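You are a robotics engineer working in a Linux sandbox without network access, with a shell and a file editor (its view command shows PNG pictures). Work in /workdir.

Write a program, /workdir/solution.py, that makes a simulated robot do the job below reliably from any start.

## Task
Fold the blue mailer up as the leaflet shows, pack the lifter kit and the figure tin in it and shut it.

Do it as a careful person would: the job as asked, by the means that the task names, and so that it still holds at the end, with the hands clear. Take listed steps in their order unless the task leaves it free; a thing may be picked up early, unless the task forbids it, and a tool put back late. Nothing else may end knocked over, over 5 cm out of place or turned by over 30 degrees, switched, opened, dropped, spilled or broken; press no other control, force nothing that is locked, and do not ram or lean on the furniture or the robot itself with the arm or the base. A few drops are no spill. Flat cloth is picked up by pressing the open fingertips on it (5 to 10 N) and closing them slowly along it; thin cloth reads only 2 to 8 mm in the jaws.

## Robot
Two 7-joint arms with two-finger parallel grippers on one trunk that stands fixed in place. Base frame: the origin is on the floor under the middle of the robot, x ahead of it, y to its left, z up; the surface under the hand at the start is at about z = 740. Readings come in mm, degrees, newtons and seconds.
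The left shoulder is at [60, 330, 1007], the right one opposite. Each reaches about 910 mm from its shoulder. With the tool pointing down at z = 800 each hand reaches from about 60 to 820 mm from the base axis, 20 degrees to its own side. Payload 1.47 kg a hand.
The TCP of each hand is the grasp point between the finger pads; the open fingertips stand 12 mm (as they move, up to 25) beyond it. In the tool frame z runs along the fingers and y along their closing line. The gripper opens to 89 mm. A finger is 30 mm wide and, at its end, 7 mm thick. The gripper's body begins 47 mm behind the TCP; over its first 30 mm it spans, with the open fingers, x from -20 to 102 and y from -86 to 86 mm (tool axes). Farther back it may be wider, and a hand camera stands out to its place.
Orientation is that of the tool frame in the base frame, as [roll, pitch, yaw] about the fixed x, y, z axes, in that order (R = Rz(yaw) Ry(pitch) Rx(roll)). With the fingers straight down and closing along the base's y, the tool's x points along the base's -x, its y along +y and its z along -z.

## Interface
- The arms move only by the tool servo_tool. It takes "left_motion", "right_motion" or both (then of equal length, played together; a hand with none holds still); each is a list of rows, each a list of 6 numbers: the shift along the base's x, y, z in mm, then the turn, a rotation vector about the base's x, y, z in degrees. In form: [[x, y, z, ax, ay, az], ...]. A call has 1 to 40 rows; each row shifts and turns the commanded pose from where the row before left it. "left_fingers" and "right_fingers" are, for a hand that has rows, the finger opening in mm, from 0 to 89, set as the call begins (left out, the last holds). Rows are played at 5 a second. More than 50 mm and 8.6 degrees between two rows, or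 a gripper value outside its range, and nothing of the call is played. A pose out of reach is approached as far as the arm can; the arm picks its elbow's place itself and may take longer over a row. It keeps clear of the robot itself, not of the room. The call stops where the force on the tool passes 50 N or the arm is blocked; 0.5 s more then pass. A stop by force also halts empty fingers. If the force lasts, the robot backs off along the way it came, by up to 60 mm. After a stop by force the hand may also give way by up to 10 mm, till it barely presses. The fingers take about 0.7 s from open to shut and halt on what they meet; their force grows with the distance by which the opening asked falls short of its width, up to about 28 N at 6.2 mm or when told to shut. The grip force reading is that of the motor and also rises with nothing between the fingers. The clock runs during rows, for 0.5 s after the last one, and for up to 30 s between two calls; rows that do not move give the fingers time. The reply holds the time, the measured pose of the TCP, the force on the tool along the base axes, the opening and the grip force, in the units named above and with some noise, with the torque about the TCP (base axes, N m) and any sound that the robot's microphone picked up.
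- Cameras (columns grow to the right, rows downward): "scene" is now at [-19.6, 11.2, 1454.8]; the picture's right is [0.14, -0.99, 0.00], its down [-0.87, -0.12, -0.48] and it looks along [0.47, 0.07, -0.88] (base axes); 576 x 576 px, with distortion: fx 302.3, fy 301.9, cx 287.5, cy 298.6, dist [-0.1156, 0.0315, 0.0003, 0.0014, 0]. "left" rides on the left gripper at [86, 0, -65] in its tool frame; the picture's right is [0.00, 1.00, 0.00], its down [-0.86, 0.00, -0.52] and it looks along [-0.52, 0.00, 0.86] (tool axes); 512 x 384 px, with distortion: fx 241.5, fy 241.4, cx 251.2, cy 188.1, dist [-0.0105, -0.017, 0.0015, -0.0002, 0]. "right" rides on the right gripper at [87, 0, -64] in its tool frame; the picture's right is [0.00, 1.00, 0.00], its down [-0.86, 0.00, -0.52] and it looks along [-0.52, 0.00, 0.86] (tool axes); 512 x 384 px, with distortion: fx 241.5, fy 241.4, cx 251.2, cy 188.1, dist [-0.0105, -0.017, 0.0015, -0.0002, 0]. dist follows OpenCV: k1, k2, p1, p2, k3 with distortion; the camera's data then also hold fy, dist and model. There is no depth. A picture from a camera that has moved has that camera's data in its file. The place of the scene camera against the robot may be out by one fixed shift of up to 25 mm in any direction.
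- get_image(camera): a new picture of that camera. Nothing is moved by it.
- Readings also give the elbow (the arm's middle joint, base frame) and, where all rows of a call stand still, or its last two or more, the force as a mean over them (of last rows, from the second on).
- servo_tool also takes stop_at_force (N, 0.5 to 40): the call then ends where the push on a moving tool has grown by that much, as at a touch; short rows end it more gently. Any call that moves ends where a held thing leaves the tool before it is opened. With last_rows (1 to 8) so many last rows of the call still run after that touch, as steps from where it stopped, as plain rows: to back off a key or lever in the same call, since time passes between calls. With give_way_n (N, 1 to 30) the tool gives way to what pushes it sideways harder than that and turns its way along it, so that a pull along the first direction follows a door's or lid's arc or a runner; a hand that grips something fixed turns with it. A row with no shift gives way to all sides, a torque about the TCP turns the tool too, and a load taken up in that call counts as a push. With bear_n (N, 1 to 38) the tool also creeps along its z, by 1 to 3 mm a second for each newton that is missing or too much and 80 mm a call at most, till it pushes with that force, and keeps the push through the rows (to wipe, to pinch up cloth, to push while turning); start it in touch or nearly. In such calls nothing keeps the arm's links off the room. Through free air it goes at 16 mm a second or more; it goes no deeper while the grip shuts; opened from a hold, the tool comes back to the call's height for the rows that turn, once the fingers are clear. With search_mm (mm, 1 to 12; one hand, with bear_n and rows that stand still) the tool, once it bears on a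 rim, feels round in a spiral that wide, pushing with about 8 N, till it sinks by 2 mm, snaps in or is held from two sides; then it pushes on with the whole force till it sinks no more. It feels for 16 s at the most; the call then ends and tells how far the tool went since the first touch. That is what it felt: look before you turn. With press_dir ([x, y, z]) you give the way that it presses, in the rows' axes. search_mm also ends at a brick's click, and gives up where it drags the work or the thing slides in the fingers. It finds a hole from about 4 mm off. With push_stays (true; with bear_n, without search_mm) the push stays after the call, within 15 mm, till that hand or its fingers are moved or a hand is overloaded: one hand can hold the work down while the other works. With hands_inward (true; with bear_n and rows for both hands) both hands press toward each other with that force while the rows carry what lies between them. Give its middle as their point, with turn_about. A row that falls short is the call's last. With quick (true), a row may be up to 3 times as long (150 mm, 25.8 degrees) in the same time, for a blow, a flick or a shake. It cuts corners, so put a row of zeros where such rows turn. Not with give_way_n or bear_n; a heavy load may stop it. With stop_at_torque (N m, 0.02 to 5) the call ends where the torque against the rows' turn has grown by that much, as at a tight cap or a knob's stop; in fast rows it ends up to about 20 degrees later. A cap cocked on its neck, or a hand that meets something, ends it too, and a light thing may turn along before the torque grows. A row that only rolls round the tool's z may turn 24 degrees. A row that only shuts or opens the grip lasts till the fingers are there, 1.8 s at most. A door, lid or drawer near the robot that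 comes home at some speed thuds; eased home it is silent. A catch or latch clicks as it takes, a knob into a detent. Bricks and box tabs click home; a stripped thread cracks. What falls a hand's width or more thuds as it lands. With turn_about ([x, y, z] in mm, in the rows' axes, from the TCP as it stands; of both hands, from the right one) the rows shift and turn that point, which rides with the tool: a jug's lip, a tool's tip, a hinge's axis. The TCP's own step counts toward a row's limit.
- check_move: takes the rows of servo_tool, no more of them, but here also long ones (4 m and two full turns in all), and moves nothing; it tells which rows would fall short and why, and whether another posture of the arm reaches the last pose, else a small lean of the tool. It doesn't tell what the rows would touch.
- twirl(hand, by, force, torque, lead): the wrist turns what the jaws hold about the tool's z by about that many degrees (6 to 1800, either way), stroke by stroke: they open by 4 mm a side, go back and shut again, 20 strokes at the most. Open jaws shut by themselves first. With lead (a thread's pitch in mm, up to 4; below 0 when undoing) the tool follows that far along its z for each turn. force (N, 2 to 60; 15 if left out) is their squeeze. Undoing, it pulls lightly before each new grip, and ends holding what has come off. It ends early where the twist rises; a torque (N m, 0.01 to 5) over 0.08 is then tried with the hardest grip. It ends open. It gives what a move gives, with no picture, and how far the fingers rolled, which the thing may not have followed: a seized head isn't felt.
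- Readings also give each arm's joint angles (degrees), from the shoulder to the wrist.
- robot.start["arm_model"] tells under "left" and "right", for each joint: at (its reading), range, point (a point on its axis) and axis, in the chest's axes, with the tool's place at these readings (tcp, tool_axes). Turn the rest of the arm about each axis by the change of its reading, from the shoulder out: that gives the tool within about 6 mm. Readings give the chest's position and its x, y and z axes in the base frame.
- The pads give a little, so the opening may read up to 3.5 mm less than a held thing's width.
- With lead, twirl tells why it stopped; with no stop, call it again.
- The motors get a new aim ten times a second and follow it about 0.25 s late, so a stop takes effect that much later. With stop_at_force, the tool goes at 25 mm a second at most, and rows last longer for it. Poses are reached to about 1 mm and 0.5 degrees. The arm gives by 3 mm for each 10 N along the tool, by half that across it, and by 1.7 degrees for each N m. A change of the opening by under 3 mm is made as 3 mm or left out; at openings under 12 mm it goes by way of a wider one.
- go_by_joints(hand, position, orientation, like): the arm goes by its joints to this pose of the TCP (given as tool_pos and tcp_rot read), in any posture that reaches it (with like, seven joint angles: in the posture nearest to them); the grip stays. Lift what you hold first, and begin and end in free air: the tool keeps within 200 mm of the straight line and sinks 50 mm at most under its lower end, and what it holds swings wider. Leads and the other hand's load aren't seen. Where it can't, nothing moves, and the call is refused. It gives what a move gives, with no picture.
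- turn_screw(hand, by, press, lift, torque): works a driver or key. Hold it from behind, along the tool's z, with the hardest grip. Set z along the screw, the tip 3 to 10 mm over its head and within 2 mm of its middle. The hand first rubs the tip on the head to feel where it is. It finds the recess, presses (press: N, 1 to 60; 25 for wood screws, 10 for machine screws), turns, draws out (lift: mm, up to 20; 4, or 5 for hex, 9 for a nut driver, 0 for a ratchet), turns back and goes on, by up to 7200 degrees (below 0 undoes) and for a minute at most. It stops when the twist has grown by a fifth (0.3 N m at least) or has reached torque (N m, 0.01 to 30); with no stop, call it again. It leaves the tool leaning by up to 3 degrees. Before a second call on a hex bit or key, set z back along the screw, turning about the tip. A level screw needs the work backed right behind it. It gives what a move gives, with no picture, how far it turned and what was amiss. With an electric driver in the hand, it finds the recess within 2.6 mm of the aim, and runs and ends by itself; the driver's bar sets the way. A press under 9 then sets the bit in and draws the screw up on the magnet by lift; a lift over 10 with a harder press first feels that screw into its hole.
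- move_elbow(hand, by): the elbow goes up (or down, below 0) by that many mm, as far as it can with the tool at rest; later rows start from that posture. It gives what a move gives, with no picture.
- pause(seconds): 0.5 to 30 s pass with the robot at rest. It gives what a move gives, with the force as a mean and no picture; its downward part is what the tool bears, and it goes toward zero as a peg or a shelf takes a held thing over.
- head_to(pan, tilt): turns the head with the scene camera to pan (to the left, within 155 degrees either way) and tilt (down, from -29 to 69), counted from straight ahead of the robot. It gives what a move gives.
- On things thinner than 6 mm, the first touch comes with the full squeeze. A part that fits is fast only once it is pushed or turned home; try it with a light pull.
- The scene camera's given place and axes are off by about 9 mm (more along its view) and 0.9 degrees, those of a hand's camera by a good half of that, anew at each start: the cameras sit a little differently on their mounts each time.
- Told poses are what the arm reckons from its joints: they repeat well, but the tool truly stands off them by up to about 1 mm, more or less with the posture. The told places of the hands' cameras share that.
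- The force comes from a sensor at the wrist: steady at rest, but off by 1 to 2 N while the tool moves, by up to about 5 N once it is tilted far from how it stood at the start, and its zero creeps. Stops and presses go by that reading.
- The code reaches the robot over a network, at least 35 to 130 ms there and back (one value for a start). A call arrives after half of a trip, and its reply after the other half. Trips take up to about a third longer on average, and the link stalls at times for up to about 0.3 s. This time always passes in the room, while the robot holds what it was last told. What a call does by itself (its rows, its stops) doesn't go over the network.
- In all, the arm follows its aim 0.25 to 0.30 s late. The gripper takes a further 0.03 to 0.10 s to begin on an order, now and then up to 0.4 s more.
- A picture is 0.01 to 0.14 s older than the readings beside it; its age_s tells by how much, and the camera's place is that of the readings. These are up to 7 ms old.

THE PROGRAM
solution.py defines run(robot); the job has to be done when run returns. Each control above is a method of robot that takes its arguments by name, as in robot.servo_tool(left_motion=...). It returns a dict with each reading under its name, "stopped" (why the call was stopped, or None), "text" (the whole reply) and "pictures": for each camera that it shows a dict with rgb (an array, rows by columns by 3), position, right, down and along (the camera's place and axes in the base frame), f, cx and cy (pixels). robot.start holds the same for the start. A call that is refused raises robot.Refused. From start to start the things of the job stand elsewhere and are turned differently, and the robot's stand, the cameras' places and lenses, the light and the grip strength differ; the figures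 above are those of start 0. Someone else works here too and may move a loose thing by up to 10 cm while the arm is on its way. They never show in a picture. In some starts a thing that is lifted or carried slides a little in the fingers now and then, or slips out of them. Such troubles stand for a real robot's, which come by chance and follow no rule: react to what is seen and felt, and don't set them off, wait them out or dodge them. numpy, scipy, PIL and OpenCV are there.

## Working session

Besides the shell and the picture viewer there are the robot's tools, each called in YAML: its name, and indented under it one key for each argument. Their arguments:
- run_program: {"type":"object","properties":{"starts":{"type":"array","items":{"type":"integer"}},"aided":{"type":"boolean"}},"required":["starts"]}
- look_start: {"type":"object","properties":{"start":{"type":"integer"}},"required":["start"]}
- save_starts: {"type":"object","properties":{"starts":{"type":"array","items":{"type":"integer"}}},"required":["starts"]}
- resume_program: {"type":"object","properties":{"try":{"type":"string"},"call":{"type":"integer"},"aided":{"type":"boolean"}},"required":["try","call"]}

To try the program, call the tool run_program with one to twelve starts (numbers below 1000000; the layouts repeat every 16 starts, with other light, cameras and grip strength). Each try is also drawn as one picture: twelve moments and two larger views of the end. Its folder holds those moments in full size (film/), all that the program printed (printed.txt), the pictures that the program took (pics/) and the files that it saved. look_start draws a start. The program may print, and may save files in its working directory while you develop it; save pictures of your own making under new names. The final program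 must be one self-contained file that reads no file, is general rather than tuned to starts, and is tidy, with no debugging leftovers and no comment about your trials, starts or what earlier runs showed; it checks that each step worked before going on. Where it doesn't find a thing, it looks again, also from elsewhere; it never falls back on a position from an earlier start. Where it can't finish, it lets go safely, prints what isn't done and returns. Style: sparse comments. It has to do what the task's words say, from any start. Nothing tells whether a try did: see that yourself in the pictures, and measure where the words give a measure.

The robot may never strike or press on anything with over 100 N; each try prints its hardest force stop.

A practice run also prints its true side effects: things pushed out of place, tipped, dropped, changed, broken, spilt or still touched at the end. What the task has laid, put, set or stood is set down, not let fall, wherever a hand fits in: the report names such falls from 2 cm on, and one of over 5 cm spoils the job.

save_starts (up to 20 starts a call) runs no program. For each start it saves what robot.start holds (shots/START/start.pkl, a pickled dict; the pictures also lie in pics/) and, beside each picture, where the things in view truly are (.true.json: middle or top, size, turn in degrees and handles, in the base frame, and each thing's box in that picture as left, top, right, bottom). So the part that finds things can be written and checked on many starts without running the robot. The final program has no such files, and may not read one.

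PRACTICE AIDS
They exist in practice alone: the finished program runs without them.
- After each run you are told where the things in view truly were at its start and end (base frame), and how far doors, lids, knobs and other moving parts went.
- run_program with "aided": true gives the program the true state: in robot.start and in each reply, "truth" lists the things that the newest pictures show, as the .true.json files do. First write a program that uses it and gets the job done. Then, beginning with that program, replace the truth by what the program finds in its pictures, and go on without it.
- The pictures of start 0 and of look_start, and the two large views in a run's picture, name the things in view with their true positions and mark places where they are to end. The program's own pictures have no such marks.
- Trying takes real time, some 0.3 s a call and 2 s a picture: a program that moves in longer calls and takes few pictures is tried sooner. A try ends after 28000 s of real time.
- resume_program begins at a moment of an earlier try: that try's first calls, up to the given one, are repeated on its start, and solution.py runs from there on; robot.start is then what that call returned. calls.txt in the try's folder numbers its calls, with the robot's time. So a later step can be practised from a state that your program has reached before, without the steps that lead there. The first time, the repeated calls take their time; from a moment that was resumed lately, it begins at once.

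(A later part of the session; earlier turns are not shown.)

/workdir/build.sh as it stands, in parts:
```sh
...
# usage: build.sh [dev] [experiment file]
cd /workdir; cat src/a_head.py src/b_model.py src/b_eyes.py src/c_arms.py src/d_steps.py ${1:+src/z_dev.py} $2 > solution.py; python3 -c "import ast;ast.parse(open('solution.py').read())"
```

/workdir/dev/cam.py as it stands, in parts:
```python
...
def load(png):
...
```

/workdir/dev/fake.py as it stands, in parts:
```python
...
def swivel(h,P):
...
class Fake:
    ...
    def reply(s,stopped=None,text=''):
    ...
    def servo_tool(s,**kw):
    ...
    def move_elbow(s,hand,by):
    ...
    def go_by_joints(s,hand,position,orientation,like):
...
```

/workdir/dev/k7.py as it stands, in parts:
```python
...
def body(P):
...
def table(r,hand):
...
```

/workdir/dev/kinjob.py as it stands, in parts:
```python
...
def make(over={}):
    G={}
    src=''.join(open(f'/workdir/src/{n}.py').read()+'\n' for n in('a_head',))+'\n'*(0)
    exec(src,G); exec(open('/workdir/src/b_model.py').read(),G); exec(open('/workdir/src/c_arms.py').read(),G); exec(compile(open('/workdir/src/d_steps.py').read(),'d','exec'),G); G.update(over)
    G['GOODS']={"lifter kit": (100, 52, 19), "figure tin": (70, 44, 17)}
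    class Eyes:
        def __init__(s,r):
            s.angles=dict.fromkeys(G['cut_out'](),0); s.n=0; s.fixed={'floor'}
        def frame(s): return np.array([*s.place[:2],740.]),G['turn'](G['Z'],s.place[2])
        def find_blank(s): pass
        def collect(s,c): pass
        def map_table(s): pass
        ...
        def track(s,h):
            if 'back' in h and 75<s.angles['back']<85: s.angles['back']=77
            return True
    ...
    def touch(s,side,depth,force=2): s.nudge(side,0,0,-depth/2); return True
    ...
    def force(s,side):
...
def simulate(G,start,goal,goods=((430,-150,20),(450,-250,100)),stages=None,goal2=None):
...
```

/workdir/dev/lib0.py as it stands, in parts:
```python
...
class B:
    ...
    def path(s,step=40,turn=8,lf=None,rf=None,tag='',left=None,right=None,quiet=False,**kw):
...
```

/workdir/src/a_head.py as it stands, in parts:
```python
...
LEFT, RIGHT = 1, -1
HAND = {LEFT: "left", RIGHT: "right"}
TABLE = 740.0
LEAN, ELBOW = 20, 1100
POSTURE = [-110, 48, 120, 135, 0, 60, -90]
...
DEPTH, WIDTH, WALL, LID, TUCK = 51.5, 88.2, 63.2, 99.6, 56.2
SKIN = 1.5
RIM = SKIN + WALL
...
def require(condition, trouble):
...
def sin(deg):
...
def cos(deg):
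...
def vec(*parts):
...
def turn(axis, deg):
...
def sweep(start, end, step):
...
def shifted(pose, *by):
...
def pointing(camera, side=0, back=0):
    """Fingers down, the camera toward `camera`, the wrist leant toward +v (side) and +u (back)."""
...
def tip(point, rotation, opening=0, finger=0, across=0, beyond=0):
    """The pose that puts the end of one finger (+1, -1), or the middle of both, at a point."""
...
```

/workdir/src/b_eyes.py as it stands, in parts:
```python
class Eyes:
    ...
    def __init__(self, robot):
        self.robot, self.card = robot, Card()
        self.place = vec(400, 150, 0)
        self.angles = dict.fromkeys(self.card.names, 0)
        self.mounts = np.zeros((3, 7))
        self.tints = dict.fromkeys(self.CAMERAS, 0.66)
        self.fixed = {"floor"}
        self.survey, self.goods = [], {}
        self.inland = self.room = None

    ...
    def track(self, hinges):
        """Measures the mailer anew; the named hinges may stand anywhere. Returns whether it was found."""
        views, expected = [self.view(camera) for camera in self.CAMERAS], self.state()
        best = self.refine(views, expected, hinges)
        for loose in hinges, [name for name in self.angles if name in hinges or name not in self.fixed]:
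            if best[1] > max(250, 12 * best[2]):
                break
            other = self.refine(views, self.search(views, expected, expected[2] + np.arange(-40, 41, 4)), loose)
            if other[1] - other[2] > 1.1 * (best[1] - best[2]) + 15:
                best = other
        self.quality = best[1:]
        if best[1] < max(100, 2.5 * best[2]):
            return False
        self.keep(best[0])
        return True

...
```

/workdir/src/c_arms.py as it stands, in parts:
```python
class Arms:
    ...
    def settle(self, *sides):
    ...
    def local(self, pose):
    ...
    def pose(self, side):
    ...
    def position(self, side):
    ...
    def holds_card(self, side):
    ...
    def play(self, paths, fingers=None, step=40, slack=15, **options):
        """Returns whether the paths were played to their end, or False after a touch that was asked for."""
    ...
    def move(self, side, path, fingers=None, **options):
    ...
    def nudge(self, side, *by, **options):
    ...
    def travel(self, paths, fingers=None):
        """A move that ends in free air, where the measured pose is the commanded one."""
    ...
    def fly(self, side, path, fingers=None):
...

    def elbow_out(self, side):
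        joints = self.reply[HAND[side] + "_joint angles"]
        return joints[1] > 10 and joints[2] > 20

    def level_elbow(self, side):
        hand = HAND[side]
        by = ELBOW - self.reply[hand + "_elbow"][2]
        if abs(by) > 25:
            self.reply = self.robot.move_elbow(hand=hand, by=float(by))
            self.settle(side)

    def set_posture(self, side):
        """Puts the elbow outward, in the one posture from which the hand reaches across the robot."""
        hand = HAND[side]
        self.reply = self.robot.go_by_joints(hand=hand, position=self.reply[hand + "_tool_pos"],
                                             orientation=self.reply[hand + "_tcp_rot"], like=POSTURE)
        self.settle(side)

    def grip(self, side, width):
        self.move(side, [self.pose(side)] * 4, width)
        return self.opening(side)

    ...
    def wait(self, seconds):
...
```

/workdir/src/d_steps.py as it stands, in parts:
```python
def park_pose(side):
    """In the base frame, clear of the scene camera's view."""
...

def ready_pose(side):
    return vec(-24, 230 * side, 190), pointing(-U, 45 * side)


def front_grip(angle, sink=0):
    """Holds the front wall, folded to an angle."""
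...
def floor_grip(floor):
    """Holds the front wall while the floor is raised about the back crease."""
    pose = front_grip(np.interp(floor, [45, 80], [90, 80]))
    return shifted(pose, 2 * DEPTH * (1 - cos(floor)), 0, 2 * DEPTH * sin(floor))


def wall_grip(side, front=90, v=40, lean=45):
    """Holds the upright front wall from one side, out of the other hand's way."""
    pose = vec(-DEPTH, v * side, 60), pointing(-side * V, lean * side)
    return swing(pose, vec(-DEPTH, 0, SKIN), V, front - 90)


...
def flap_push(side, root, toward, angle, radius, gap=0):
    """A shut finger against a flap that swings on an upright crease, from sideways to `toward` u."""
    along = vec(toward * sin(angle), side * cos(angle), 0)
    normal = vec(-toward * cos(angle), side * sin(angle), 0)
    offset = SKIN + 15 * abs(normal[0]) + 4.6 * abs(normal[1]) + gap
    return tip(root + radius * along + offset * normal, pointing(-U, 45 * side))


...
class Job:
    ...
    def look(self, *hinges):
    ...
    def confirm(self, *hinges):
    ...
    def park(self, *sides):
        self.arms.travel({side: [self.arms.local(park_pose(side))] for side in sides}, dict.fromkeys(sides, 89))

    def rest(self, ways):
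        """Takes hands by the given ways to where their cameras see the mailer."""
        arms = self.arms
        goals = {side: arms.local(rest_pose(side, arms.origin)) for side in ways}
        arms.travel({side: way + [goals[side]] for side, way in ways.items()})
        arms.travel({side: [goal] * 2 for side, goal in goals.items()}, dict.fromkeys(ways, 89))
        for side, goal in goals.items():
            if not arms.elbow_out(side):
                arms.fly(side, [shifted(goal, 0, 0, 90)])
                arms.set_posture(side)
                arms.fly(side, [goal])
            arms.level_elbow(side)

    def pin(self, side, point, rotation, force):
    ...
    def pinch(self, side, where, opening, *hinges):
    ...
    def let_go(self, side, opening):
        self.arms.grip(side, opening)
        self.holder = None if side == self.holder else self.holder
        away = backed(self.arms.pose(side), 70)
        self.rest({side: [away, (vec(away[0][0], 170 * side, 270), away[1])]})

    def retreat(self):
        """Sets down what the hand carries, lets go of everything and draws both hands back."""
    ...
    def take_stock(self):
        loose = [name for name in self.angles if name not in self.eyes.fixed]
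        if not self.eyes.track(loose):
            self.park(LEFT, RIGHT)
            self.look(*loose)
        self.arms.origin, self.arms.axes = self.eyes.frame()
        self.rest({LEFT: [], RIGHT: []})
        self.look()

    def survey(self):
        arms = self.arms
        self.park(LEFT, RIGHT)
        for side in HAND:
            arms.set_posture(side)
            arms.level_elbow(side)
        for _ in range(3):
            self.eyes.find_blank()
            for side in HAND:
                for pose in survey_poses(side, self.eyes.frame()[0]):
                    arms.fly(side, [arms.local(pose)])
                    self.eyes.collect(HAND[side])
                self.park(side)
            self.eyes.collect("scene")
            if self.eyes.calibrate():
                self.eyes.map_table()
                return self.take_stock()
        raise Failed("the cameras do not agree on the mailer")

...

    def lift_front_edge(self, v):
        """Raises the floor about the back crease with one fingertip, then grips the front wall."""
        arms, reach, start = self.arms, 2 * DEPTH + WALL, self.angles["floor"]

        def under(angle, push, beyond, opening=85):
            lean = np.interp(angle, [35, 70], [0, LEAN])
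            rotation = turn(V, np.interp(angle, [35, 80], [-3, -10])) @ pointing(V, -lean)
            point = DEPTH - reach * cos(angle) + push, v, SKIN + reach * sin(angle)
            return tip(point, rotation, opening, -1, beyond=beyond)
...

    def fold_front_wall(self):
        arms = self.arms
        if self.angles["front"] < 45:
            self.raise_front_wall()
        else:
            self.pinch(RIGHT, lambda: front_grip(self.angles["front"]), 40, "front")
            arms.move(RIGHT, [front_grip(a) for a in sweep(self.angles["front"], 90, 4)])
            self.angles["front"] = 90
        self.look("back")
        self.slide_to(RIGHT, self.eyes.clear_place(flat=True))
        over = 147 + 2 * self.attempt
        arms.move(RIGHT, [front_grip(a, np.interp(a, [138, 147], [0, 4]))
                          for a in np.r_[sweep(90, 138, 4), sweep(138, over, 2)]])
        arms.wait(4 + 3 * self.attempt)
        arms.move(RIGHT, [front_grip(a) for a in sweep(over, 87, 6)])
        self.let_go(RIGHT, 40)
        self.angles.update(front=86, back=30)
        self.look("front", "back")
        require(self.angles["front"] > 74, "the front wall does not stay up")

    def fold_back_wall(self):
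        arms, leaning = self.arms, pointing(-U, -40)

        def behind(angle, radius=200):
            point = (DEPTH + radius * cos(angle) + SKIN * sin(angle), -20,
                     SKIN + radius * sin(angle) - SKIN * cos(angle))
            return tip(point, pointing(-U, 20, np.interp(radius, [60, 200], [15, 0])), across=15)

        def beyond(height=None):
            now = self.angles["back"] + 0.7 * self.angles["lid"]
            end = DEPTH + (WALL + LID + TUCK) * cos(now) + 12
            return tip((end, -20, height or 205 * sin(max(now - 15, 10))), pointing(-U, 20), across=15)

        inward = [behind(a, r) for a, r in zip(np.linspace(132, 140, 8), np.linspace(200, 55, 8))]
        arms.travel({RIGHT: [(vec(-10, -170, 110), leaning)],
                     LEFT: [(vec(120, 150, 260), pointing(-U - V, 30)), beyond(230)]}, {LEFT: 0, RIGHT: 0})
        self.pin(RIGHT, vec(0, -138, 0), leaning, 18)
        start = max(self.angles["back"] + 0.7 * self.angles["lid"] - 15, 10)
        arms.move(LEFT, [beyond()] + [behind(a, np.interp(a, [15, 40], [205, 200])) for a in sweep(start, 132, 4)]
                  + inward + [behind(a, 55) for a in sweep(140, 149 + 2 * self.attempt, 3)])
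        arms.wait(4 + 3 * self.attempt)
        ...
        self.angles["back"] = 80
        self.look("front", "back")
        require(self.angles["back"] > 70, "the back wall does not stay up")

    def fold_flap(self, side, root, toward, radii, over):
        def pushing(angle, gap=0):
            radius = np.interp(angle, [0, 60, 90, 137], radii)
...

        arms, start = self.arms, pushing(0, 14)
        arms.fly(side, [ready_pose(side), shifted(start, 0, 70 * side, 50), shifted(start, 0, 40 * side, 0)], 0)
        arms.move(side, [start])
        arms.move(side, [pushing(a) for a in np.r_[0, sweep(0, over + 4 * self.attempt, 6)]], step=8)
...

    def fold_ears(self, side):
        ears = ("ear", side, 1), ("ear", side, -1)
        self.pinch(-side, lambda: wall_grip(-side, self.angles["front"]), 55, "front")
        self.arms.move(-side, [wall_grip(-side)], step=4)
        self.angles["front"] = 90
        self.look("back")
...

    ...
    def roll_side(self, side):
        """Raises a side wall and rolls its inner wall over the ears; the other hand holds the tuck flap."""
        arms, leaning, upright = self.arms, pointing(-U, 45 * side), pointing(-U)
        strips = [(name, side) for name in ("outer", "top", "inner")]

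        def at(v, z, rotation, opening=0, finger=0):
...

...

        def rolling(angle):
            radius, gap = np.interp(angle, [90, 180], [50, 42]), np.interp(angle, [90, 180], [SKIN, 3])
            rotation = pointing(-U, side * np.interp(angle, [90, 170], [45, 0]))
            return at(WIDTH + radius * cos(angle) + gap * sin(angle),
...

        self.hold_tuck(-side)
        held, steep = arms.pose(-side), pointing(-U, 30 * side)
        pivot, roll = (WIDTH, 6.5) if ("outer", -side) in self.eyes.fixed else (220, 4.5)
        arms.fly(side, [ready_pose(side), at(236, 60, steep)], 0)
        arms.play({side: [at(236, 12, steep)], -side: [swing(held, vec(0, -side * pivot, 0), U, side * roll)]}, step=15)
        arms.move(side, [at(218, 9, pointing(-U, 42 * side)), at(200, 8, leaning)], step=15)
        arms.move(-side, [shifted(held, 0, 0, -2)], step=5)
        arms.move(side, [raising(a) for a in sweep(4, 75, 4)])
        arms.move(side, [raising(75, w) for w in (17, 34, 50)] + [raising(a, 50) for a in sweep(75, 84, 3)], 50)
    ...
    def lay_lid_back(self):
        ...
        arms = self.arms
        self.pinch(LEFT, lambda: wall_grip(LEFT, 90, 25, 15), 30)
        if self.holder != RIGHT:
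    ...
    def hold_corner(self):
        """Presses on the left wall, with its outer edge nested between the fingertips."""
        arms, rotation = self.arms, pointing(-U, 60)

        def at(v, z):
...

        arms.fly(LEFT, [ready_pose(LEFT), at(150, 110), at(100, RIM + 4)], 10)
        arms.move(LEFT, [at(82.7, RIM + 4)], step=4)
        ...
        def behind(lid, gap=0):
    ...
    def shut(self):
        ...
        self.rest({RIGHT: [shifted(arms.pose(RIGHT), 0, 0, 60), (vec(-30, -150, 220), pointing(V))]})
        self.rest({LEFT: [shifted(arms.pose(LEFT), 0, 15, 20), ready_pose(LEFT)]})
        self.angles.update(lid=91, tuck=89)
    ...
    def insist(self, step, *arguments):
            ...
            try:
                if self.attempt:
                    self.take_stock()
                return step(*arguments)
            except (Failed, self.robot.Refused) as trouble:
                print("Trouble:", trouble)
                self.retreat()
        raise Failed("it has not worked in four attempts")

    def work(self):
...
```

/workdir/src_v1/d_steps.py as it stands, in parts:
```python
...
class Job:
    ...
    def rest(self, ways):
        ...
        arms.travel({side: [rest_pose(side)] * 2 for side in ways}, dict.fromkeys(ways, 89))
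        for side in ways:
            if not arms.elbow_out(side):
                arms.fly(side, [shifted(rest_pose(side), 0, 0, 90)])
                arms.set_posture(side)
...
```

```bash
cd /workdir; rm -rf src_v3; cp -r src src_v3; python3 - <<'E'
import re
def sub(path,old,new,count=1):
    s=open(path).read(); assert s.count(old)>=1,(path,old); open(path,'w').write(s.replace(old,new) if count==0 else s.replace(old,new,count))
D='src/d_steps.py'
sub('src/a_head.py','LEAN, ELBOW = 20, 1100','LEAN, ELBOW = 20, 1250')
sub(D,'''def ready_pose(side):
    return vec(-24, 230 * side, 190), pointing(-U, 45 * side)
''','''def slanted(side, lean=45):
    """Fingers down and inward. The left tool is rolled, or its wrist's limit would force the elbow far out."""
    return pointing(turn(Z, 0.7 * lean * (side == LEFT)) @ -U, lean * side)


def ready_pose(side):
    return vec(-24, 220 * side, 190), slanted(side)
''')
sub(D,"front_grip(np.interp(floor, [45, 80], [90, 80]))","front_grip(np.interp(floor, [45, 80, 96], [90, 80, 72]))")
sub(D,'''    offset = SKIN + 15 * abs(normal[0]) + 4.6 * abs(normal[1]) + gap
    return tip(root + radius * along + offset * normal, pointing(-U, 45 * side))''','''    offset = SKIN + np.abs(normal @ slanted(side)) @ (15, 4.6, 0) + gap
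    return tip(root + radius * along + offset * normal, slanted(side))''')
s=open(D).read()
a=s.index('    def lift_front_edge'); b=s.index('    def fold_front_wall')
s=s[:a]+'''    def front_edge(self):
        """How far and how steeply the front edge stands from the back crease."""
        floor, wall = self.angles["floor"], self.angles["floor"] + self.angles["front"]
        out, up = 2 * DEPTH * cos(floor) + WALL * cos(wall), 2 * DEPTH * sin(floor) + WALL * sin(wall)
        return np.hypot(out, up), np.degrees(np.arctan2(up, out))

    def pry_front_edge(self):
        """Lifts the front edge by friction on the side of a fingertip, so that it stays a little off the table."""
        arms, rotation, reach = self.arms, turn(V, 3) @ pointing(V), self.front_edge()[0]
        above = tip((DEPTH - reach + 15, -30, 9), rotation)
        arms.fly(RIGHT, [shifted(above, 0, 0, 30), above], 0)
        require(arms.touch(RIGHT, 12), "the front wall is not under the finger")
        start = shifted(above, -26, 0, arms.position(RIGHT)[2] - above[0][2] + 1)
        arms.fly(RIGHT, [shifted(start, 26, 0, 10), shifted(start, 0, 0, 10), start])
        if not arms.touch(RIGHT, 6.5, 1.5):
            arms.nudge(RIGHT, 0, 0, start[0][2] - 3.3 - arms.position(RIGHT)[2])
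        slack = arms.force(RIGHT)[0]
        arms.nudge(RIGHT, 8, 0, 0, step=2)
        for _ in range(6):
            if slack - arms.force(RIGHT)[0] > 4:
                break
            arms.nudge(RIGHT, 2, 0, 0, step=1)
        foot = arms.pose(RIGHT)
        arms.move(RIGHT, [shifted(foot, reach * (1 - cos(a)) + 1.2 * np.sqrt(a), 0, reach * sin(a))
                          for a in np.r_[0.3, 0.7, 1.2, 2:36]], step=8)
        arms.fly(RIGHT, [shifted(arms.pose(RIGHT), -12, 0, 0), shifted(arms.pose(RIGHT), -30, 0, 0)])

    def lift_front_edge(self):
        """Raises the floor about the back crease with one finger under the front edge, then grips the front wall."""
        arms, (reach, start) = self.arms, self.front_edge()
        start = max(start, 7)

        def under(angle):
            lean = np.interp(angle, [7, 50], [14, LEAN])
            rotation = turn(V, np.interp(angle, [50, 80], [-20, -10])) @ pointing(V, -lean)
            point = DEPTH - (reach - 3) * cos(angle), -32, SKIN + reach * sin(angle)
            return tip(point, rotation, 60, -1, beyond=np.interp(angle, [7, 40, 80], [14, 11, 24]))

        arms.move(RIGHT, [shifted(under(start), -15, 0, 50), shifted(under(start), -15, 0, 0), under(start)], 60)
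        arms.move(RIGHT, [under(a) for a in sweep(start, 80, 3)])
        arms.move(RIGHT, [floor_grip(80)] * 4, 0, step=8)
        require(arms.holds_card(RIGHT), "the front wall is not in the jaws")

    def raise_front_wall(self):
        """Takes the flat front wall by its faces and lowers the floor again, which leaves the wall upright."""
        arms, leaning = self.arms, pointing(U, 40, 15)
        arms.travel({LEFT: [(vec(60, 110, 170), pointing(-V)), (vec(85, 30, 100), leaning)],
                     RIGHT: [(vec(-100, -90, 190), pointing(V)), (vec(-110, -40, 150), pointing(V, -10))]}, {LEFT: 0})
        self.confirm()
        self.angles.update(floor=self.angles["floor"] + self.angles["back"], back=0)
        self.pin(LEFT, vec(92, -20, 0), leaning, 20)
        for _ in range(3):
            if self.front_edge()[1] < 4:
                self.pry_front_edge()
                self.confirm("floor", "front")
        require(self.front_edge()[1] >= 4, "the front edge does not come up")
        self.lift_front_edge()
        arms.move(RIGHT, [floor_grip(a) for a in sweep(80, 96, 4)])
        arms.wait(4)
        arms.move(RIGHT, [floor_grip(a) for a in sweep(96, 50, 4)])
        self.rest({LEFT: [shifted(arms.pose(LEFT), 0, 20, 40), (vec(80, 200, 160), leaning),
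                          (vec(70, 230, 240), pointing(U - V, 40))]})
        arms.move(RIGHT, [floor_grip(a) for a in sweep(50, 0, 5)])
        self.angles.update(floor=0, front=90, back=44)

'''+s[b:]
open(D,'w').write(s)
sub(D,'''        self.angles.update(front=86, back=30)
        self.look("front", "back")''','''        self.angles["front"] = 86
        self.look("floor", "front", "back")''')
sub(D,'''        inward = [behind(a, r)''','''        self.angles.update(floor=0, back=self.angles["back"] + self.angles["floor"])
        inward = [behind(a, r)''')
sub(D,'''        require(self.angles["back"] > 70, "the back wall does not stay up")
''','''        require(self.angles["back"] > 70, "the back wall does not stay up")
        self.angles["floor"] = 0
        self.eyes.fixed.add("floor")
''')
sub('src/b_eyes.py','self.fixed = {"floor"}','self.fixed = set()')
sub('src/b_eyes.py','max(250, 12 * best[2])','max(220, 7 * best[2])')
# retreat, rest, insist
sub(D,'''        arms.travel({side: way + [goals[side]] for side, way in ways.items()})
''','''        arms.play({side: way + [goals[side]] for side, way in ways.items()}, slack=np.inf)
''')
sub(D,"(vec(away[0][0], 170 * side, 270), away[1])","(vec(min(away[0][0], 50), 170 * side, 270), away[1])")
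sub(D,'''                if self.attempt:
                    self.take_stock()
                return step(*arguments)
            except (Failed, self.robot.Refused) as trouble:
                print("Trouble:", trouble)
                self.retreat()
        raise''','''                if self.attempt:
                    self.retreat()
                    self.take_stock()
                return step(*arguments)
            except (Failed, self.robot.Refused) as trouble:
                print("Trouble:", trouble)
        self.retreat()
        raise''')
sub(D,'''            self.look(*loose)
        self.arms.origin, self.arms.axes = self.eyes.frame()
        self.rest({LEFT: [], RIGHT: []})
        self.look()
''','''            self.look(*loose)
        self.gather()

    def gather(self):
        self.arms.origin, self.arms.axes = self.eyes.frame()
        self.rest({LEFT: [], RIGHT: []})
        self.look()
''')
sub(D,"return self.take_stock()","return self.gather()")
# side walls
sub(D,'''        arms, leaning, upright = self.arms, pointing(-U, 45 * side), pointing(-U)
''','''        arms, leaning, upright = self.arms, slanted(side), pointing(-U)
''')
sub(D,"rotation = pointing(-U, side * np.interp(angle, [90, 170], [45, 0]))","rotation = slanted(side, np.interp(angle, [90, 170], [45, 0]))")
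sub(D,"held, steep = arms.pose(-side), pointing(-U, 30 * side)","held, steep = arms.pose(-side), slanted(side, 30)")
sub(D,"[at(218, 9, pointing(-U, 42 * side)), at(200, 8, leaning)]","[at(218, 11, slanted(side, 42)), at(200, 12, leaning)]")
sub(D,"for a in sweep(4, 75, 4)])","for a in sweep(5, 75, 4)])")
sub(D,"arms, rotation = self.arms, pointing(-U, 60)","arms, rotation = self.arms, pointing(U, 60)")
sub(D,"arms.fly(LEFT, [ready_pose(LEFT), at(150, 110), at(100, RIM + 4)], 10)","arms.fly(LEFT, [at(200, 180), at(150, 110), at(100, RIM + 4)], 10)")
sub(D,"self.rest({LEFT: [shifted(arms.pose(LEFT), 0, 15, 20), ready_pose(LEFT)]})","self.rest({LEFT: [shifted(arms.pose(LEFT), 0, 15, 20), shifted(arms.pose(LEFT), 0, 90, 100)]})")
E
python3 - <<'E'
s=open('/workdir/dev/kinjob.py').read()
s=s.replace("s.fixed={'floor'}","s.fixed=set()").replace("            if 'back' in h and 75","            if h==('floor','front'): s.angles['floor']=6\n            if 'back' in h and 75")
open('/workdir/dev/kinjob.py','w').write(s)
E
python3 dev/k7.py "(395,140,3)" left
```

```text
park<survey                      sw   26->  44 elbow y 481 z 1250 wrist y 464 body 290 gap 435 j2  -25 j7 -145 
survey<work                      sw   53->  36 elbow y 532 z 1256 wrist y 441 body 234 gap 589 j2   50 j7 -111 
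park<survey                      sw   39->  56 elbow y 524 z 1221 wrist y 474 body 256 gap 660 j2   50 j7 -100 
rest<gather                      sw   57->  65 elbow y 560 z 1159 wrist y 542 body 268 gap 607 j2   62 j7  -99 
raise_front_wall<fold_front_wall sw   36-> -10 elbow y 464 z 1269 wrist y 493 body 260 gap 254 j2   36 j7 -107 
pin<raise_front_wall             sw  -12-> -14 elbow y 265 z 1228 wrist y 286 body 295 gap 214 j2  -24 j7  -41 
rest<raise_front_wall            sw  -14->  19 elbow y 397 z 1292 wrist y 517 body 273 gap 230 j2   22 j7 -125 
fold_back_wall<insist            sw   38->  13 elbow y 514 z 1294 wrist y 518 body 209 gap 298 j2   44 j7 -164 
rest<fold_back_wall              sw   13->  36 elbow y 463 z 1259 wrist y 525 body 270 gap 413 j2   35 j7 -167 
pinch<fold_ears                  sw   35->  32 elbow y 486 z 1260 wrist y 495 body 162 gap 501 j2   39 j7 -134 
fold_ears<insist                 sw   30->  28 elbow y 477 z 1269 wrist y 314 body 177 gap 501 j2   30 j7 -132 
slide_to<fold_ears               sw   27->  28 elbow y 469 z 1269 wrist y 334 body 182 gap 660 j2   28 j7 -131 
let_go<fold_ears                 sw   28->  28 elbow y 469 z 1269 wrist y 314 body 183 gap 501 j2   28 j7 -130 
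rest<let_go                      sw   26->  36 elbow y 463 z 1258 wrist y 525 body 179 gap 516 j2   47 j7 -124 
fold_flap<fold_ears              sw   37->  50 elbow y 564 z 1210 wrist y 525 body 166 gap 326 j2   50 j7 -172 
rest<fold_ears                   sw   48->  37 elbow y 506 z 1256 wrist y 526 body 251 gap 445 j2   48 j7 -153 
roll_side<insist                 sw   38->  17 elbow y 556 z 1292 wrist y 525 body 190 gap 219 j2   49 j7 -172 
rest<roll_side                   sw   19->  36 elbow y 485 z 1258 wrist y 525 body 227 gap 217 j2   46 j7 -155 
pinch<hold_tuck                  sw   33->  12 elbow y 452 z 1299 wrist y 478 body 267 gap 440 j2   35 j7 -107 
hold_tuck<roll_side              sw   12->  12 elbow y 394 z 1299 wrist y 296 body 267 gap 440 j2   18 j7  -91 
roll_side<insist                 sw   12->  12 elbow y 401 z 1299 wrist y 335 body 265 gap 440 j2   20 j7  -99 
let_go<hold_tuck                 sw   12->  12 elbow y 394 z 1299 wrist y 296 body 267 gap 440 j2   18 j7  -91 
rest<let_go                      sw   14->  34 elbow y 455 z 1263 wrist y 524 body 270 gap 458 j2   34 j7 -115 
fold_flap<fold_wing              sw   35->  47 elbow y 525 z 1220 wrist y 523 body 223 gap 295 j2   47 j7 -163 
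rest<fold_wing                   sw   45->  34 elbow y 496 z 1263 wrist y 524 body 251 gap 437 j2   45 j7 -155 
pinch<lay_lid_back               sw   33->   3 elbow y 445 z 1304 wrist y 480 body 192 gap 224 j2   37 j7 -110 
let_go<lay_lid_back              sw    3->   3 elbow y 368 z 1304 wrist y 229 body 193 gap 410 j2   11 j7  -85 
rest<let_go                      sw    5->  35 elbow y 458 z 1262 wrist y 524 body 193 gap 409 j2   45 j7 -114 
hold_corner<shut                 sw   32-> -17 elbow y 451 z 1273 wrist y 544 body 248 gap 534 j2   32 j7 -109 
rest<shut                        sw  -14->  37 elbow y 466 z 1256 wrist y 526 body 249 gap 555 j2   36 j7 -112 
```

```bash
cd /workdir; python3 - <<'E'
def sub(path,old,new,count=1):
    s=open(path).read(); assert s.count(old)>=1,(path,old); open(path,'w').write(s.replace(old,new) if count==0 else s.replace(old,new,count))
D='src/d_steps.py'
sub('src/a_head.py','LEAN, ELBOW = 20, 1250','LEAN, ELBOW = 20, {LEFT: 1275, RIGHT: 1230}')
sub('src/c_arms.py','by = ELBOW - ','by = ELBOW[side] - ')
sub('src/c_arms.py','abs(by) > 25','abs(by) > 15')
sub(D,'def wall_grip(side, front=90, v=40, lean=45):','def wall_grip(side, lean, front=90, v=40):')
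sub(D,'''        ears = ("ear", side, 1), ("ear", side, -1)
        self.pinch(-side, lambda: wall_grip(-side, self.angles["front"]), 55, "front")
        self.arms.move(-side, [wall_grip(-side)], step=4)''','''        ears, lean = (("ear", side, 1), ("ear", side, -1)), 45 if side == LEFT else 30
        self.pinch(-side, lambda: wall_grip(-side, lean, self.angles["front"]), 55, "front")
        self.arms.move(-side, [wall_grip(-side, lean)], step=4)''')
sub(D,'wall_grip(LEFT, 90, 25, 15)','wall_grip(LEFT, 15, v=25)')
sub(D,'''        self.arms.travel({side: [self.arms.local(park_pose(side))] for side in sides}, dict.fromkeys(sides, 89))
''','''        self.arms.travel({side: [self.arms.local(park_pose(side))] for side in sides}, dict.fromkeys(sides, 89))
        for side in sides:
            self.arms.square_up(side)
''')
sub(D,'''        for side in HAND:
            arms.set_posture(side)
            arms.level_elbow(side)
        for _ in range(3):''','''        for _ in range(3):''')
sub(D,'''        for side, goal in goals.items():
            if not arms.elbow_out(side):
                arms.fly(side, [shifted(goal, 0, 0, 90)])
                arms.set_posture(side)
                arms.fly(side, [goal])
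            arms.level_elbow(side)
''','''        for side in ways:
            arms.square_up(side)
''')
s=open('src/c_arms.py').read()
a=s.index('    def elbow_out'); b=s.index('    def grip(')
s=s[:a]+'''    def square_up(self, side):
        """Puts the elbow high and outward, in the one posture from which the hand reaches across the robot."""
        hand, here = HAND[side], self.pose(side)
        joints = self.reply[hand + "_joint angles"]
        if joints[1] < 5 or joints[2] < 20:
            self.fly(side, [(vec(*here[0][:2], 350), here[1])])
            self.reply = self.robot.go_by_joints(hand=hand, position=self.reply[hand + "_tool_pos"],
                                                 orientation=self.reply[hand + "_tcp_rot"], like=POSTURE)
            self.settle(side)
            self.fly(side, [here])
        by = ELBOW[side] - self.reply[hand + "_elbow"][2]
        if abs(by) > 15:
            self.reply = self.robot.move_elbow(hand=hand, by=float(by))
            self.settle(side)

'''+s[b:]
open('src/c_arms.py','w').write(s)
E
cat > dev/k2.py <<'E'
import sys; sys.path.insert(0,'/workdir/dev')
from k7 import *
from multiprocessing import Pool
G=make()
def stA(j): j.survey(); j.fold_front_wall(); j.fold_back_wall(); j.pinch(1,lambda:G['wall_grip'](1,30),55)
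def summary(L):
    s=''
    S=[l for l in L if l[2]>3]
    if S: s+='S'+S[0][1][0]+S[0][0].split(':')[0][-4:]+' '
    g=min(l[5] for l in L)
    if g<168: s+=f'g{g:.0f} '
    b=min((body(l[8]),l[1][0]) for l in L[::2])
    if b[0]<168: s+=f'b{b[1]}{b[0]:.0f} '
    e=max(l[8][2:4,1].max() for l in L if l[1]=='left')
    if e>550: s+=f'e{e:.0f} '
    if max(l[6] for l in L)>32: s+='J '
    js={l[1][0]+str(i+1) for l in L for i in range(7) if min(l[3][i]-LO[i],HI[i]-l[3][i])<1}
    return (s+''.join(sorted(js)))
def code(p):
    goods=((440,min(p[1]-330,-100),20),(470,min(p[1]-420,-180),100))
    if sys.argv[1]=='A':
        r=simulate(G,(390,130,0),p,stages=stA); L=r.log; L=L[[i for i,l in enumerate(L) if 'slide_to' in l[0]][0]:]
    else:
        r=simulate(G,(390,130,0),(400,140,0),goods=goods,goal2=p); L=r.log; L=L[[i for i,l in enumerate(L) if 'slide_to' in l[0]][-1]:]
    return summary(L)[:22]
def start(p):
    r=simulate(G,p,(400,140,0),stages=lambda j:(j.survey(),j.fold_front_wall())); return summary(r.log)
LAY=[(329,153,27),(334,108,-28),(335,181,-16),(330,93,7),(303,73,3),(508,207,-19),(370,131,12),(316,176,-5),(369,71,-26),(391,98,-6),(357,179,-34),(442,231,3),(353,183,7),(523,218,16),(342,149,3),(332,109,-22)]
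if __name__=='__main__':
    ys=[250,210,170,130,90]
    with Pool(2) as P:
        if sys.argv[1]=='L':
            for k,c in enumerate(P.map(start,LAY)): print(k,LAY[k],c)
        else:
          for yaw in (-6,0,6,12):
            print('yaw',yaw,'   y=',ys)
            for x in (455,430,405,380,355):
                print(x,'|'.join(f'{c:22s}' for c in P.map(code,[(x,y,yaw) for y in ys])))
E
export OMP_NUM_THREADS=1; time python3 dev/k2.py L; python3 dev/k2.py A; time python3 dev/k2.py B
```

```text
yaw -6    y= [250, 210, 170, 130, 90]
Trouble: a pose is out of the arm's reach
Trouble: a pose is out of the arm's reach
Trouble: a pose is out of the arm's reach
Trouble: a pose is out of the arm's reach
Not done (it has not worked in four attempts): shutting the lid
Trouble: a pose is out of the arm's reach
Trouble: a pose is out of the arm's reach
Trouble: a pose is out of the arm's reach
Trouble: a pose is out of the arm's reach
Not done (a pose is out of the arm's reach): shutting the lid
Trouble: a pose is out of the arm's reach
Trouble: a pose is out of the arm's reach
Trouble: a pose is out of the arm's reach
Trouble: a pose is out of the arm's reach
Not done (it has not worked in four attempts): left wall, right wall, right wing, left wing, tuck flap, packing the kit, packing the tin, shutting the lid
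Trouble: a pose is out of the arm's reach
Trouble: a pose is out of the arm's reach
Trouble: a pose is out of the arm's reach
Trouble: a pose is out of the arm's reach
Not done (it has not worked in four attempts): shutting the lid
Trouble: a pose is out of the arm's reach
Trouble: a pose is out of the arm's reach
Trouble: a pose is out of the arm's reach
Trouble: a pose is out of the arm's reach
Not done (a pose is out of the arm's reach): shutting the lid
Trouble: a pose is out of the arm's reach
Trouble: a pose is out of the arm's reach
Trouble: a pose is out of the arm's reach
Trouble: a pose is out of the arm's reach
Not done (it has not worked in four attempts): left wall, right wall, right wing, left wing, tuck flap, packing the kit, packing the tin, shutting the lid
yaw -6    y= [250, 210, 170, 130, 90]
455 e602 l7               |e591 l7               |e578 l7               |e565 l7               |e555 J                
430 e602 l7               |e591 l7               |e579 l7               |e567 l7               |br157 e559 J l7r7     
405 e601 l7               |e590 l7               |br164 e579 l7r3       |br155 e567 J l7r3     |br137 e555 J l7r3r7   
380 e598 l7               |g128 e588 l7          |br148 e577 J l7r3     |br136 e566 J l7r3     |br121 e555 l3l7r3r4r7 
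355 bl154 e593 l7         |g146 bl155 e584 l7    |br132 e573 J l7r3     |br114 e563 J l3l7r3r4 |br111 e552 J l3l7r3r4r
yaw 0    y= [250, 210, 170, 130, 90]
455 Srover e593 J l7      |e582 J l7             |e570 l7               |e561 l7               |e557 l7               
430 e591 l7               |e580 J l7             |e569 J l7             |e559 J l7r7           |e557 J r7             
405 e587 l7               |e577 l7               |e567 l7r3             |e557 J l7r3r7         |J l7r3r7              
380 bl166 e582 l7         |g150 e572 J l7        |e563 J l7r3           |br154 e553 J l3l7r3r7 |br142 l3l7r3r7        
355 bl146 e580 J l7       |bl148 e568 l7         |bl149 e560 J l3l7r3   |br134 e552 J l3l7r3   |br119 l3l7r3r7        
yaw 6    y= [250, 210, 170, 130, 90]
455 Srinch e574 J l7r4    |Srover e575 J l7r4    |e561 l7               |e557                  |e556                  
430 Srover e577 J l7r4    |e566 l7               |e561 l7               |e557                  |bl165 l7r3r7          
405 e573 l7               |e563 l7               |e561 l7               |bl156 e558 J r3r7     |bl145 l3l7r3r7        
380 bl159 e572 J l7       |bl158 e563 J l7       |bl155 e560 l7r3r7     |bl143 J l3l7r3r7      |bl130 l3l7r3r7        
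355 bl138 e570 l1l7       |bl135 e559 J l1l7     |bl134 e557 J l3l7r3r7 |bl124 J l1l3l7r3r7    |bl114 e575 J l1l3l4l7r
yaw 12    y= [250, 210, 170, 130, 90]
455 Srinch e567 l7        |Srinch e557 J l7      |Srover e558 J l7      |bl166 e557            |bl159 e553            
430 Srinch e577 J l7      |Srover e571 J l7r4    |bl166 e557 l7         |bl147 e557            |bl140 l7r3            
405 Srinch e570 J l7      |bl165 e556 l7         |bl149 e557 l7         |bl127 e557 r3         |Srover bl118 l3l7r3r7 
380 Srover bl149 e567 l1l7|bl145 e559 l1l7       |bl127 e555 J l3l7r3r7 |bl111 e566 J l3l4l7r3r|Slflap bl111 l1l3l4l7r
355 bl126 e567 l1l7       |bl120 e558 l1l3l7     |bl116 e551 l1l3l4l7r3r|bl109 e617 l1l3l4l7r3r|Slflap bl85 e610 J l1lTraceback (most recent call last):
  File "/workdir/dev/k2.py", line 33, in <module>
    for k,c in enumerate(P.map(start,LAY)): print(k,LAY[k],c)
                         ~~~~~^^^^^^^^^^^
    return self._map_async(func, iterable, mapstar, chunksize).get()
           ~~~~~~~~~~~~~~~~~~~~~~~~~~~~~~~~~~~~~~~~~~~~~~~~~~~~~~~^^
    raise self._value
multiprocessing.pool.MaybeEncodingError: Error sending result: '<multiprocessing.pool.ExceptionWithTraceback object at 0x7f1bd51afb60>'. Reason: 'PicklingError("Can't pickle <class 'Failed'>: attribute lookup Failed on builtins failed")'

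real	0m2.395s
user	0m3.875s
sys	0m0.094s
Traceback (most recent call last):
  File "/workdir/dev/k2.py", line 38, in <module>
    print(x,'|'.join(f'{c:22s}' for c in P.map(code,[(x,y,yaw) for y in ys])))
                                         ~~~~~^^^^^^^^^^^^^^^^^^^^^^^^^^^^^^
multiprocessing.pool.MaybeEncodingError: Error sending result: '<multiprocessing.pool.ExceptionWithTraceback object at 0x7ff54f4e6270>'. Reason: 'PicklingError("Can't pickle <class 'Failed'>: attribute lookup Failed on builtins failed")'

real	1m1.555s
user	1m42.034s
sys	0m0.112s
```

```bash
cd /workdir; export OMP_NUM_THREADS=1; cat > /tmp/k.py <<'E'
import sys; sys.path.insert(0,'/workdir/dev')
from k7 import *
G=make()
for p in eval(sys.argv[1]):
    r=simulate(G,p,p,goods=((440,p[1]-330,20),(470,p[1]-420,100))); print(p)
    out={}
    for w,h,err,q,sw,gap,jump,el,P in r.log:
        t=[]
        if err>3: t.append('SHORT')
        if gap<168: t.append('gap')
        if jump>32: t.append('jump')
        if body(P)<168: t.append('body')
        if h=='left' and P[2:4,1].max()>550: t.append('elbow')
        t+= [f'j{i+1}' for i in range(7) if min(q[i]-LO[i],HI[i]-q[i])<1]
        if t: o=out.setdefault(h[0]+' '+w,[set(),q]); o[0].update(t)
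    for k,v in out.items(): print('   ',k,*sorted(v[0]),v[1])
E
python3 /tmp/k.py "[(415,130,0),(430,170,3)]"; cat > /tmp/k2.py <<'E'
import sys; sys.path.insert(0,'/workdir/dev'); sys.argv=['','L']
from k2 import *
for k,p in enumerate(LAY):
    try: print(k,p,start(p))
    except Exception as e:
        import traceback; print(k,p,e,[f'{f.name}:{f.lineno}' for f in traceback.extract_tb(e.__traceback__)][3:])
E
python3 /tmp/k2.py
```

```text
(415, 130, 0)
    l survey:163<work:579 j3 [-149.   18.  175.  145.    3.   35.   -9.]
    r fold_front_wall:260<insist:565 j3 [-142.  -50.  175.   83.   46.   84.  -69.]
    l fold_back_wall:284<insist:565 j3 j7 [-125.  -23.  119.   97.   46.   80. -175.]
    l fold_back_wall:288<insist:565 SHORT j3 j7 jump [-163.  -28.  175.   83.   23.   66. -175.]
    l fold_back_wall:291<insist:565 SHORT j3 j7 jump [ -69.    8.   92.  141.   22.   41. -175.]
    l rest:107<fold_back_wall:292 SHORT j1 j3 j7 [-161.   -5.  175.  111.   22.   61. -175.]
    l rest:108<fold_back_wall:292 j1 [-175.   13.  146.  134.   40.   88. -130.]
    l fold_flap:306<fold_ears:327 elbow j7 [ -81.   48.   66.  128.   -0.   44. -166.]
    l roll_side:371<insist:565 j7 [-117.   34.   91.  148.   -9.   45. -174.]
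    l roll_side:372<insist:565 j7 [-114.   34.   87.  148.   -9.   43. -175.]
    l roll_side:373<insist:565 elbow j7 [-103.   40.   72.  147.  -10.   40. -175.]
    l roll_side:375<insist:565 elbow [-102.   45.   70.  146.   -5.   42. -172.]
    r bring_lid_over:517<shut:550 j7 [-120.  -40.  146.   87.   53.   55. -175.]
    r bring_lid_over:518<shut:550 j7 [-118.  -37.  146.   90.   53.   53. -175.]
(430, 170, 3)
    r pry_front_edge:207<raise_front_wall:237 gap [-90. -28. 143. 104.  23.  57. -51.]
    l fold_flap:306<fold_ears:327 elbow j7 [ -88.   48.   68.  124.   -2.   52. -166.]
    l fold_flap:307<fold_ears:327 elbow [ -78.   52.   63.  129.   -4.   38. -163.]
    l fold_flap:308<fold_ears:327 elbow [ -79.   51.   63.  131.   -3.   38. -163.]
    l fold_flap:310<fold_ears:327 elbow [ -81.   48.   68.  146.   -1.   25. -161.]
    l roll_side:371<insist:565 j7 [-118.   36.   87.  145.  -12.   48. -174.]
    l roll_side:372<insist:565 j7 [-116.   36.   84.  145.  -12.   46. -175.]
    l roll_side:373<insist:565 elbow j7 [-106.   42.   71.  143.  -13.   43. -174.]
    l roll_side:375<insist:565 elbow [-106.   47.   69.  142.   -8.   45. -172.]
    r rest:107<let_go:131 jump [-61.   8. 101. 129.  16.  16. -76.]
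0 (329, 153, 27) Sredge e562 J l1l3r3
1 (334, 108, -28) l1l3r3
2 (335, 181, -16) l1l3r3
3 (330, 93, 7) l3r3
4 (303, 73, 3) e550 J l3r3
5 (508, 207, -19) a pose is out of the arm's reach ['<lambda>:27', 'fold_front_wall:252', 'raise_front_wall:244', 'rest:108', 'travel:81', 'play:70']
6 (370, 131, 12) l1l3r3
7 (316, 176, -5) l1l3r3
8 (369, 71, -26) g168 l1l3r3
9 (391, 98, -6) l3r3
10 (357, 179, -34) g122 l1l3r3
11 (442, 231, 3) g139 e577 l1
12 (353, 183, 7) l1l3r3
13 (523, 218, 16) g130 e577 
14 (342, 149, 3) l1l3r3
15 (332, 109, -22) l1l3r3
```

```bash
cd /workdir; export OMP_NUM_THREADS=1; cat > /tmp/k3.py <<'E'
import sys; sys.path.insert(0,'/workdir/dev')
from k7 import *
L=pickle.load(open(f'/workdir/runs/{sys.argv[1]}/log.pkl','rb'))
for a,b in zip(L,L[1:]):
    if b['n']!=a['n']+1 or b['o']['stopped']: continue
    f=Fake()
    for h in C:
        f.q[h]=np.array(a['o'][h+'_joint angles']); P,A,R=C[h].fk(f.q[h]); f.cmd[h]=(P[7],R)
    f.servo_tool(**b['kw'])
    for h in C:
        if h+'_motion' in b['kw']:
            s=[swivel(h,C[h].fk(np.array(q))[0]) for q in (a['o'][h+'_joint angles'],b['o'][h+'_joint angles'],f.q[h])]
            if max(abs(s[1]-s[0]),abs(s[2]-s[0]))>8: print(b['n'],b['where'][:22],h,'swivel %.0f -> real %.0f fake %.0f'%tuple(s),np.array(b['o'][h+'_joint angles']))
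E
python3 /tmp/k3.py 055_start208 | head -40; ls runs/*/log.pkl | wc -l; ls -la runs/*/log.pkl | sort -k5 -n | tail -4
```

```text
15 survey:776 right swivel 94 -> real 47 fake 45 [ -8.  43.  88. 114. -47.  62. -63.]
49 lift_front_edge:829<fo right swivel 32 -> real 42 fake 43 [-10.  44.  72. 109. -42.  42. -42.]
52 raise_front_wall:844<f right swivel 40 -> real 29 fake 29 [-17.  27.  88. 122. -31.  61. -30.]
61 lift_front_edge:829<fo right swivel 31 -> real 42 fake 42 [-11.  43.  72. 110. -41.  42. -42.]
66 rest:716<fold_front_wa left swivel 27 -> real 89 fake 76 [-127.   85.  108.  141.  -20.   80.  -74.]
81 rest:716<fold_front_wa right swivel 23 -> real 67 fake 66 [-75.  67. 106. 154. -43.  23. -27.]
98 rest:716<fold_back_wal left swivel 66 -> real 76 fake 76 [-131.   71.  108.  137.   -9.   82.  -87.]
98 rest:716<fold_back_wal right swivel 75 -> real 66 fake 66 [-76.  66. 105. 155. -40.  22. -30.]
110 rest:716<retreat:755 left swivel 115 -> real 99 fake 115 [-123.   93.  110.  135.  -25.   89.  -69.]
127 rest:716<retreat:755 left swivel 120 -> real 99 fake 116 [-123.   93.  110.  135.  -25.   89.  -69.]
144 rest:716<retreat:755 left swivel 112 -> real 100 fake 112 [-123.   94.  110.  135.  -25.   89.  -69.]
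161 rest:716<retreat:755 left swivel 117 -> real 100 fake 116 [-123.   94.  110.  135.  -26.   89.  -69.]
13
-rw-r--r-- 1 agent agent 183247 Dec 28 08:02 runs/055_start208/log.pkl
-rw-r--r-- 1 agent agent 261411 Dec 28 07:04 runs/050_start0/log.pkl
-rw-r--r-- 1 agent agent 432450 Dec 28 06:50 runs/049_start13/log.pkl
-rw-r--r-- 1 agent agent 490134 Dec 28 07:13 runs/050_start11/log.pkl
```

```bash
cd /workdir; export OMP_NUM_THREADS=1; cat > dev/ed.py <<'E'
D,A,E,H,M=('/workdir/src/'+n+'.py' for n in('d_steps','c_arms','b_eyes','a_head','b_model'))
def sub(path,old,new,count=1):
    s=open(path).read(); assert s.count(old)>=1,(path,old); open(path,'w').write(s.replace(old,new) if count==0 else s.replace(old,new,count))
def between(path,a,b,new):
    s=open(path).read(); i=s.index(a); j=s.index(b,i); open(path,'w').write(s[:i]+new+s[j:])
E
cat > /tmp/e.py <<'E'
import sys; sys.path.insert(0,'/workdir/dev')
from ed import *
sub(H,'LEAN, ELBOW = 20, {LEFT: 1275, RIGHT: 1230}','LEAN = 20\nELBOW_OUT, ELBOW_UP = {LEFT: 1205, RIGHT: 1120}, 1275')
between(A,'        by = ELBOW[side]','    def grip(','''        self.raise_elbow(side, ELBOW_OUT[side])

    def raise_elbow(self, side, height=ELBOW_UP):
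        by = height - self.reply[HAND[side] + "_elbow"][2]
        if abs(by) > 15:
            self.reply = self.robot.move_elbow(hand=HAND[side], by=float(by))
            self.settle(side)

''')
sub(A,'Puts the elbow high and outward','Puts the elbow outward')
sub(D,'''        arms.fly(side, [ready_pose(side), shifted(start, 0, 70 * side, 50), shifted(start, 0, 40 * side, 0)], 0)
''','''        arms.raise_elbow(side)
        arms.fly(side, [ready_pose(side), shifted(start, 0, 70 * side, 50), shifted(start, 0, 40 * side, 0)], 0)
''')
sub(D,'''        arms.fly(side, [ready_pose(side), at(236, 60, steep)], 0)
''','''        arms.raise_elbow(side)
        arms.fly(side, [ready_pose(side), at(236, 60, steep)], 0)
''')
sub(D,'''        self.pinch(-side, lambda: wall_grip(-side, lean''','''        self.arms.raise_elbow(-side)
        self.pinch(-side, lambda: wall_grip(-side, lean''')
sub(D,'''        self.pinch(LEFT, lambda: wall_grip(LEFT, 15''','''        arms.raise_elbow(LEFT)
        self.pinch(LEFT, lambda: wall_grip(LEFT, 15''')
sub(D,'''[shifted(arms.pose(LEFT), 0, 20, 40), (vec(80, 200, 160), leaning),
                          (vec(70, 230, 240), pointing(U - V, 40))]''','''[shifted(arms.pose(LEFT), 0, 20, 40), (vec(85, 170, 150), pointing(U, 40)),
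                          (vec(50, 210, 240), pointing(U - V, 40))]''')
E
python3 /tmp/e.py; python3 /tmp/k2.py; python3 /tmp/k.py "[(415,130,0),(430,170,3)]"
```

```text
0 (329, 153, 27) bl164 e575 l1
1 (334, 108, -28) g143 e578 
2 (335, 181, -16) g148 e578 J 
3 (330, 93, 7) e579 
4 (303, 73, 3) e580 
5 (508, 207, -19) e592 
6 (370, 131, 12) e578 
7 (316, 176, -5) e582 
8 (369, 71, -26) g132 e581 
9 (391, 98, -6) g163 e585 
10 (357, 179, -34) g66 e576 
11 (442, 231, 3) g117 e597 
12 (353, 183, 7) e576 
13 (523, 218, 16) e593 
14 (342, 149, 3) e576 J 
15 (332, 109, -22) g157 e577 
(415, 130, 0)
    l survey:163<work:583 elbow [-112.   55.  129.  136.  -29.   80. -100.]
    l park:99<survey:165 elbow [-116.   56.  126.  123.  -28.   91.  -95.]
    l rest:107<gather:153 elbow [-116.   57.  124.  123.  -26.   89.  -93.]
    l rest:108<gather:153 elbow [-119.   69.  107.  137.   -9.   71.  -82.]
    r pry_front_edge:207<raise_front_wall:237 gap [  5.  28.  57. 115. -26.  53. -14.]
    r pry_front_edge:209<raise_front_wall:237 gap [  4.  27.  58. 115. -25.  54. -15.]
    r fold_flap:307<fold_ears:329 j7 [ -82.   38.  102.  149.   14.   24. -175.]
    l fold_flap:307<fold_ears:329 j7 [-135.   29.  111.  141.   17.   66. -175.]
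    l roll_side:374<insist:569 j7 [-123.   33.   98.  146.   -0.   53. -175.]
    l roll_side:375<insist:569 j7 [-114.   34.   87.  148.   -9.   43. -175.]
    l roll_side:376<insist:569 elbow j7 [-103.   40.   72.  147.  -10.   40. -175.]
    l roll_side:378<insist:569 elbow [-102.   45.   70.  146.   -5.   42. -172.]
    r roll_side:374<insist:569 j7 [ -92.   33.  112.  154.   17.   25. -175.]
    r roll_side:375<insist:569 j7 [ -70.   25.   89.  155.   13.   16. -175.]
    r roll_side:376<insist:569 j7 [ -58.   38.   71.  155.    2.    6. -175.]
    r roll_side:378<insist:569 j7 [ -59.   50.   69.  155.   -6.    3. -175.]
    r fold_flap:307<fold_wing:410 j7 [ -85.   35.  106.  146.   17.   29. -175.]
(430, 170, 3)
    l survey:163<work:583 elbow [-114.   56.  127.  132.  -29.   83. -100.]
    l park:99<survey:165 elbow [-116.   56.  126.  123.  -28.   91.  -95.]
    l rest:107<gather:153 elbow [-116.   57.  124.  123.  -26.   90.  -94.]
    l rest:108<gather:153 elbow [-117.   68.  104.  129.  -10.   76.  -85.]
    l pin:115<raise_front_wall:234 gap [-139.  -44.  135.  109.   71.   80.  -44.]
    l pin:116<raise_front_wall:234 gap [-139.  -44.  135.  109.   71.   80.  -44.]
    r pry_front_edge:194<raise_front_wall:237 gap [ -2.  35.  68. 115. -37.  50.  -9.]
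    r pry_front_edge:207<raise_front_wall:237 gap [  8.  41.  60. 106. -39.  59.  -9.]
    r pry_front_edge:209<raise_front_wall:237 gap [  6.  39.  62. 104. -36.  62. -11.]
    r lift_front_edge:222<raise_front_wall:240 gap [  4.  34.  63. 114. -40.  52.  -6.]
    l fold_back_wall:288<insist:569 elbow [ -92.   49.  116.  145.  -33.   54. -129.]
    l fold_back_wall:291<insist:569 elbow [ -97.   50.  119.  153.  -34.   49. -128.]
    r fold_flap:307<fold_ears:329 j7 [ -55.   41.   80.  136.    9.   23. -174.]
    l fold_flap:307<fold_ears:329 elbow j7 [ -88.   47.   67.  124.   -1.   52. -167.]
    l fold_flap:308<fold_ears:329 elbow [ -78.   51.   63.  129.   -2.   38. -164.]
    l fold_flap:309<fold_ears:329 elbow [ -79.   51.   63.  131.   -2.   38. -164.]
    l fold_flap:311<fold_ears:329 elbow [ -82.   48.   69.  146.   -0.   26. -162.]
    l roll_side:374<insist:569 j7 [-118.   35.   87.  145.  -11.   48. -175.]
    l roll_side:375<insist:569 j7 [-116.   36.   84.  145.  -12.   46. -175.]
    l roll_side:376<insist:569 elbow j7 [-106.   42.   71.  143.  -13.   43. -174.]
    l roll_side:378<insist:569 elbow [-106.   47.   69.  142.   -8.   45. -172.]
    r roll_side:376<insist:569 j7 [ -45.   39.   65.  146.    4.    9. -175.]
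    r roll_side:378<insist:569 j7 [ -48.   51.   66.  146.   -3.    5. -175.]
```

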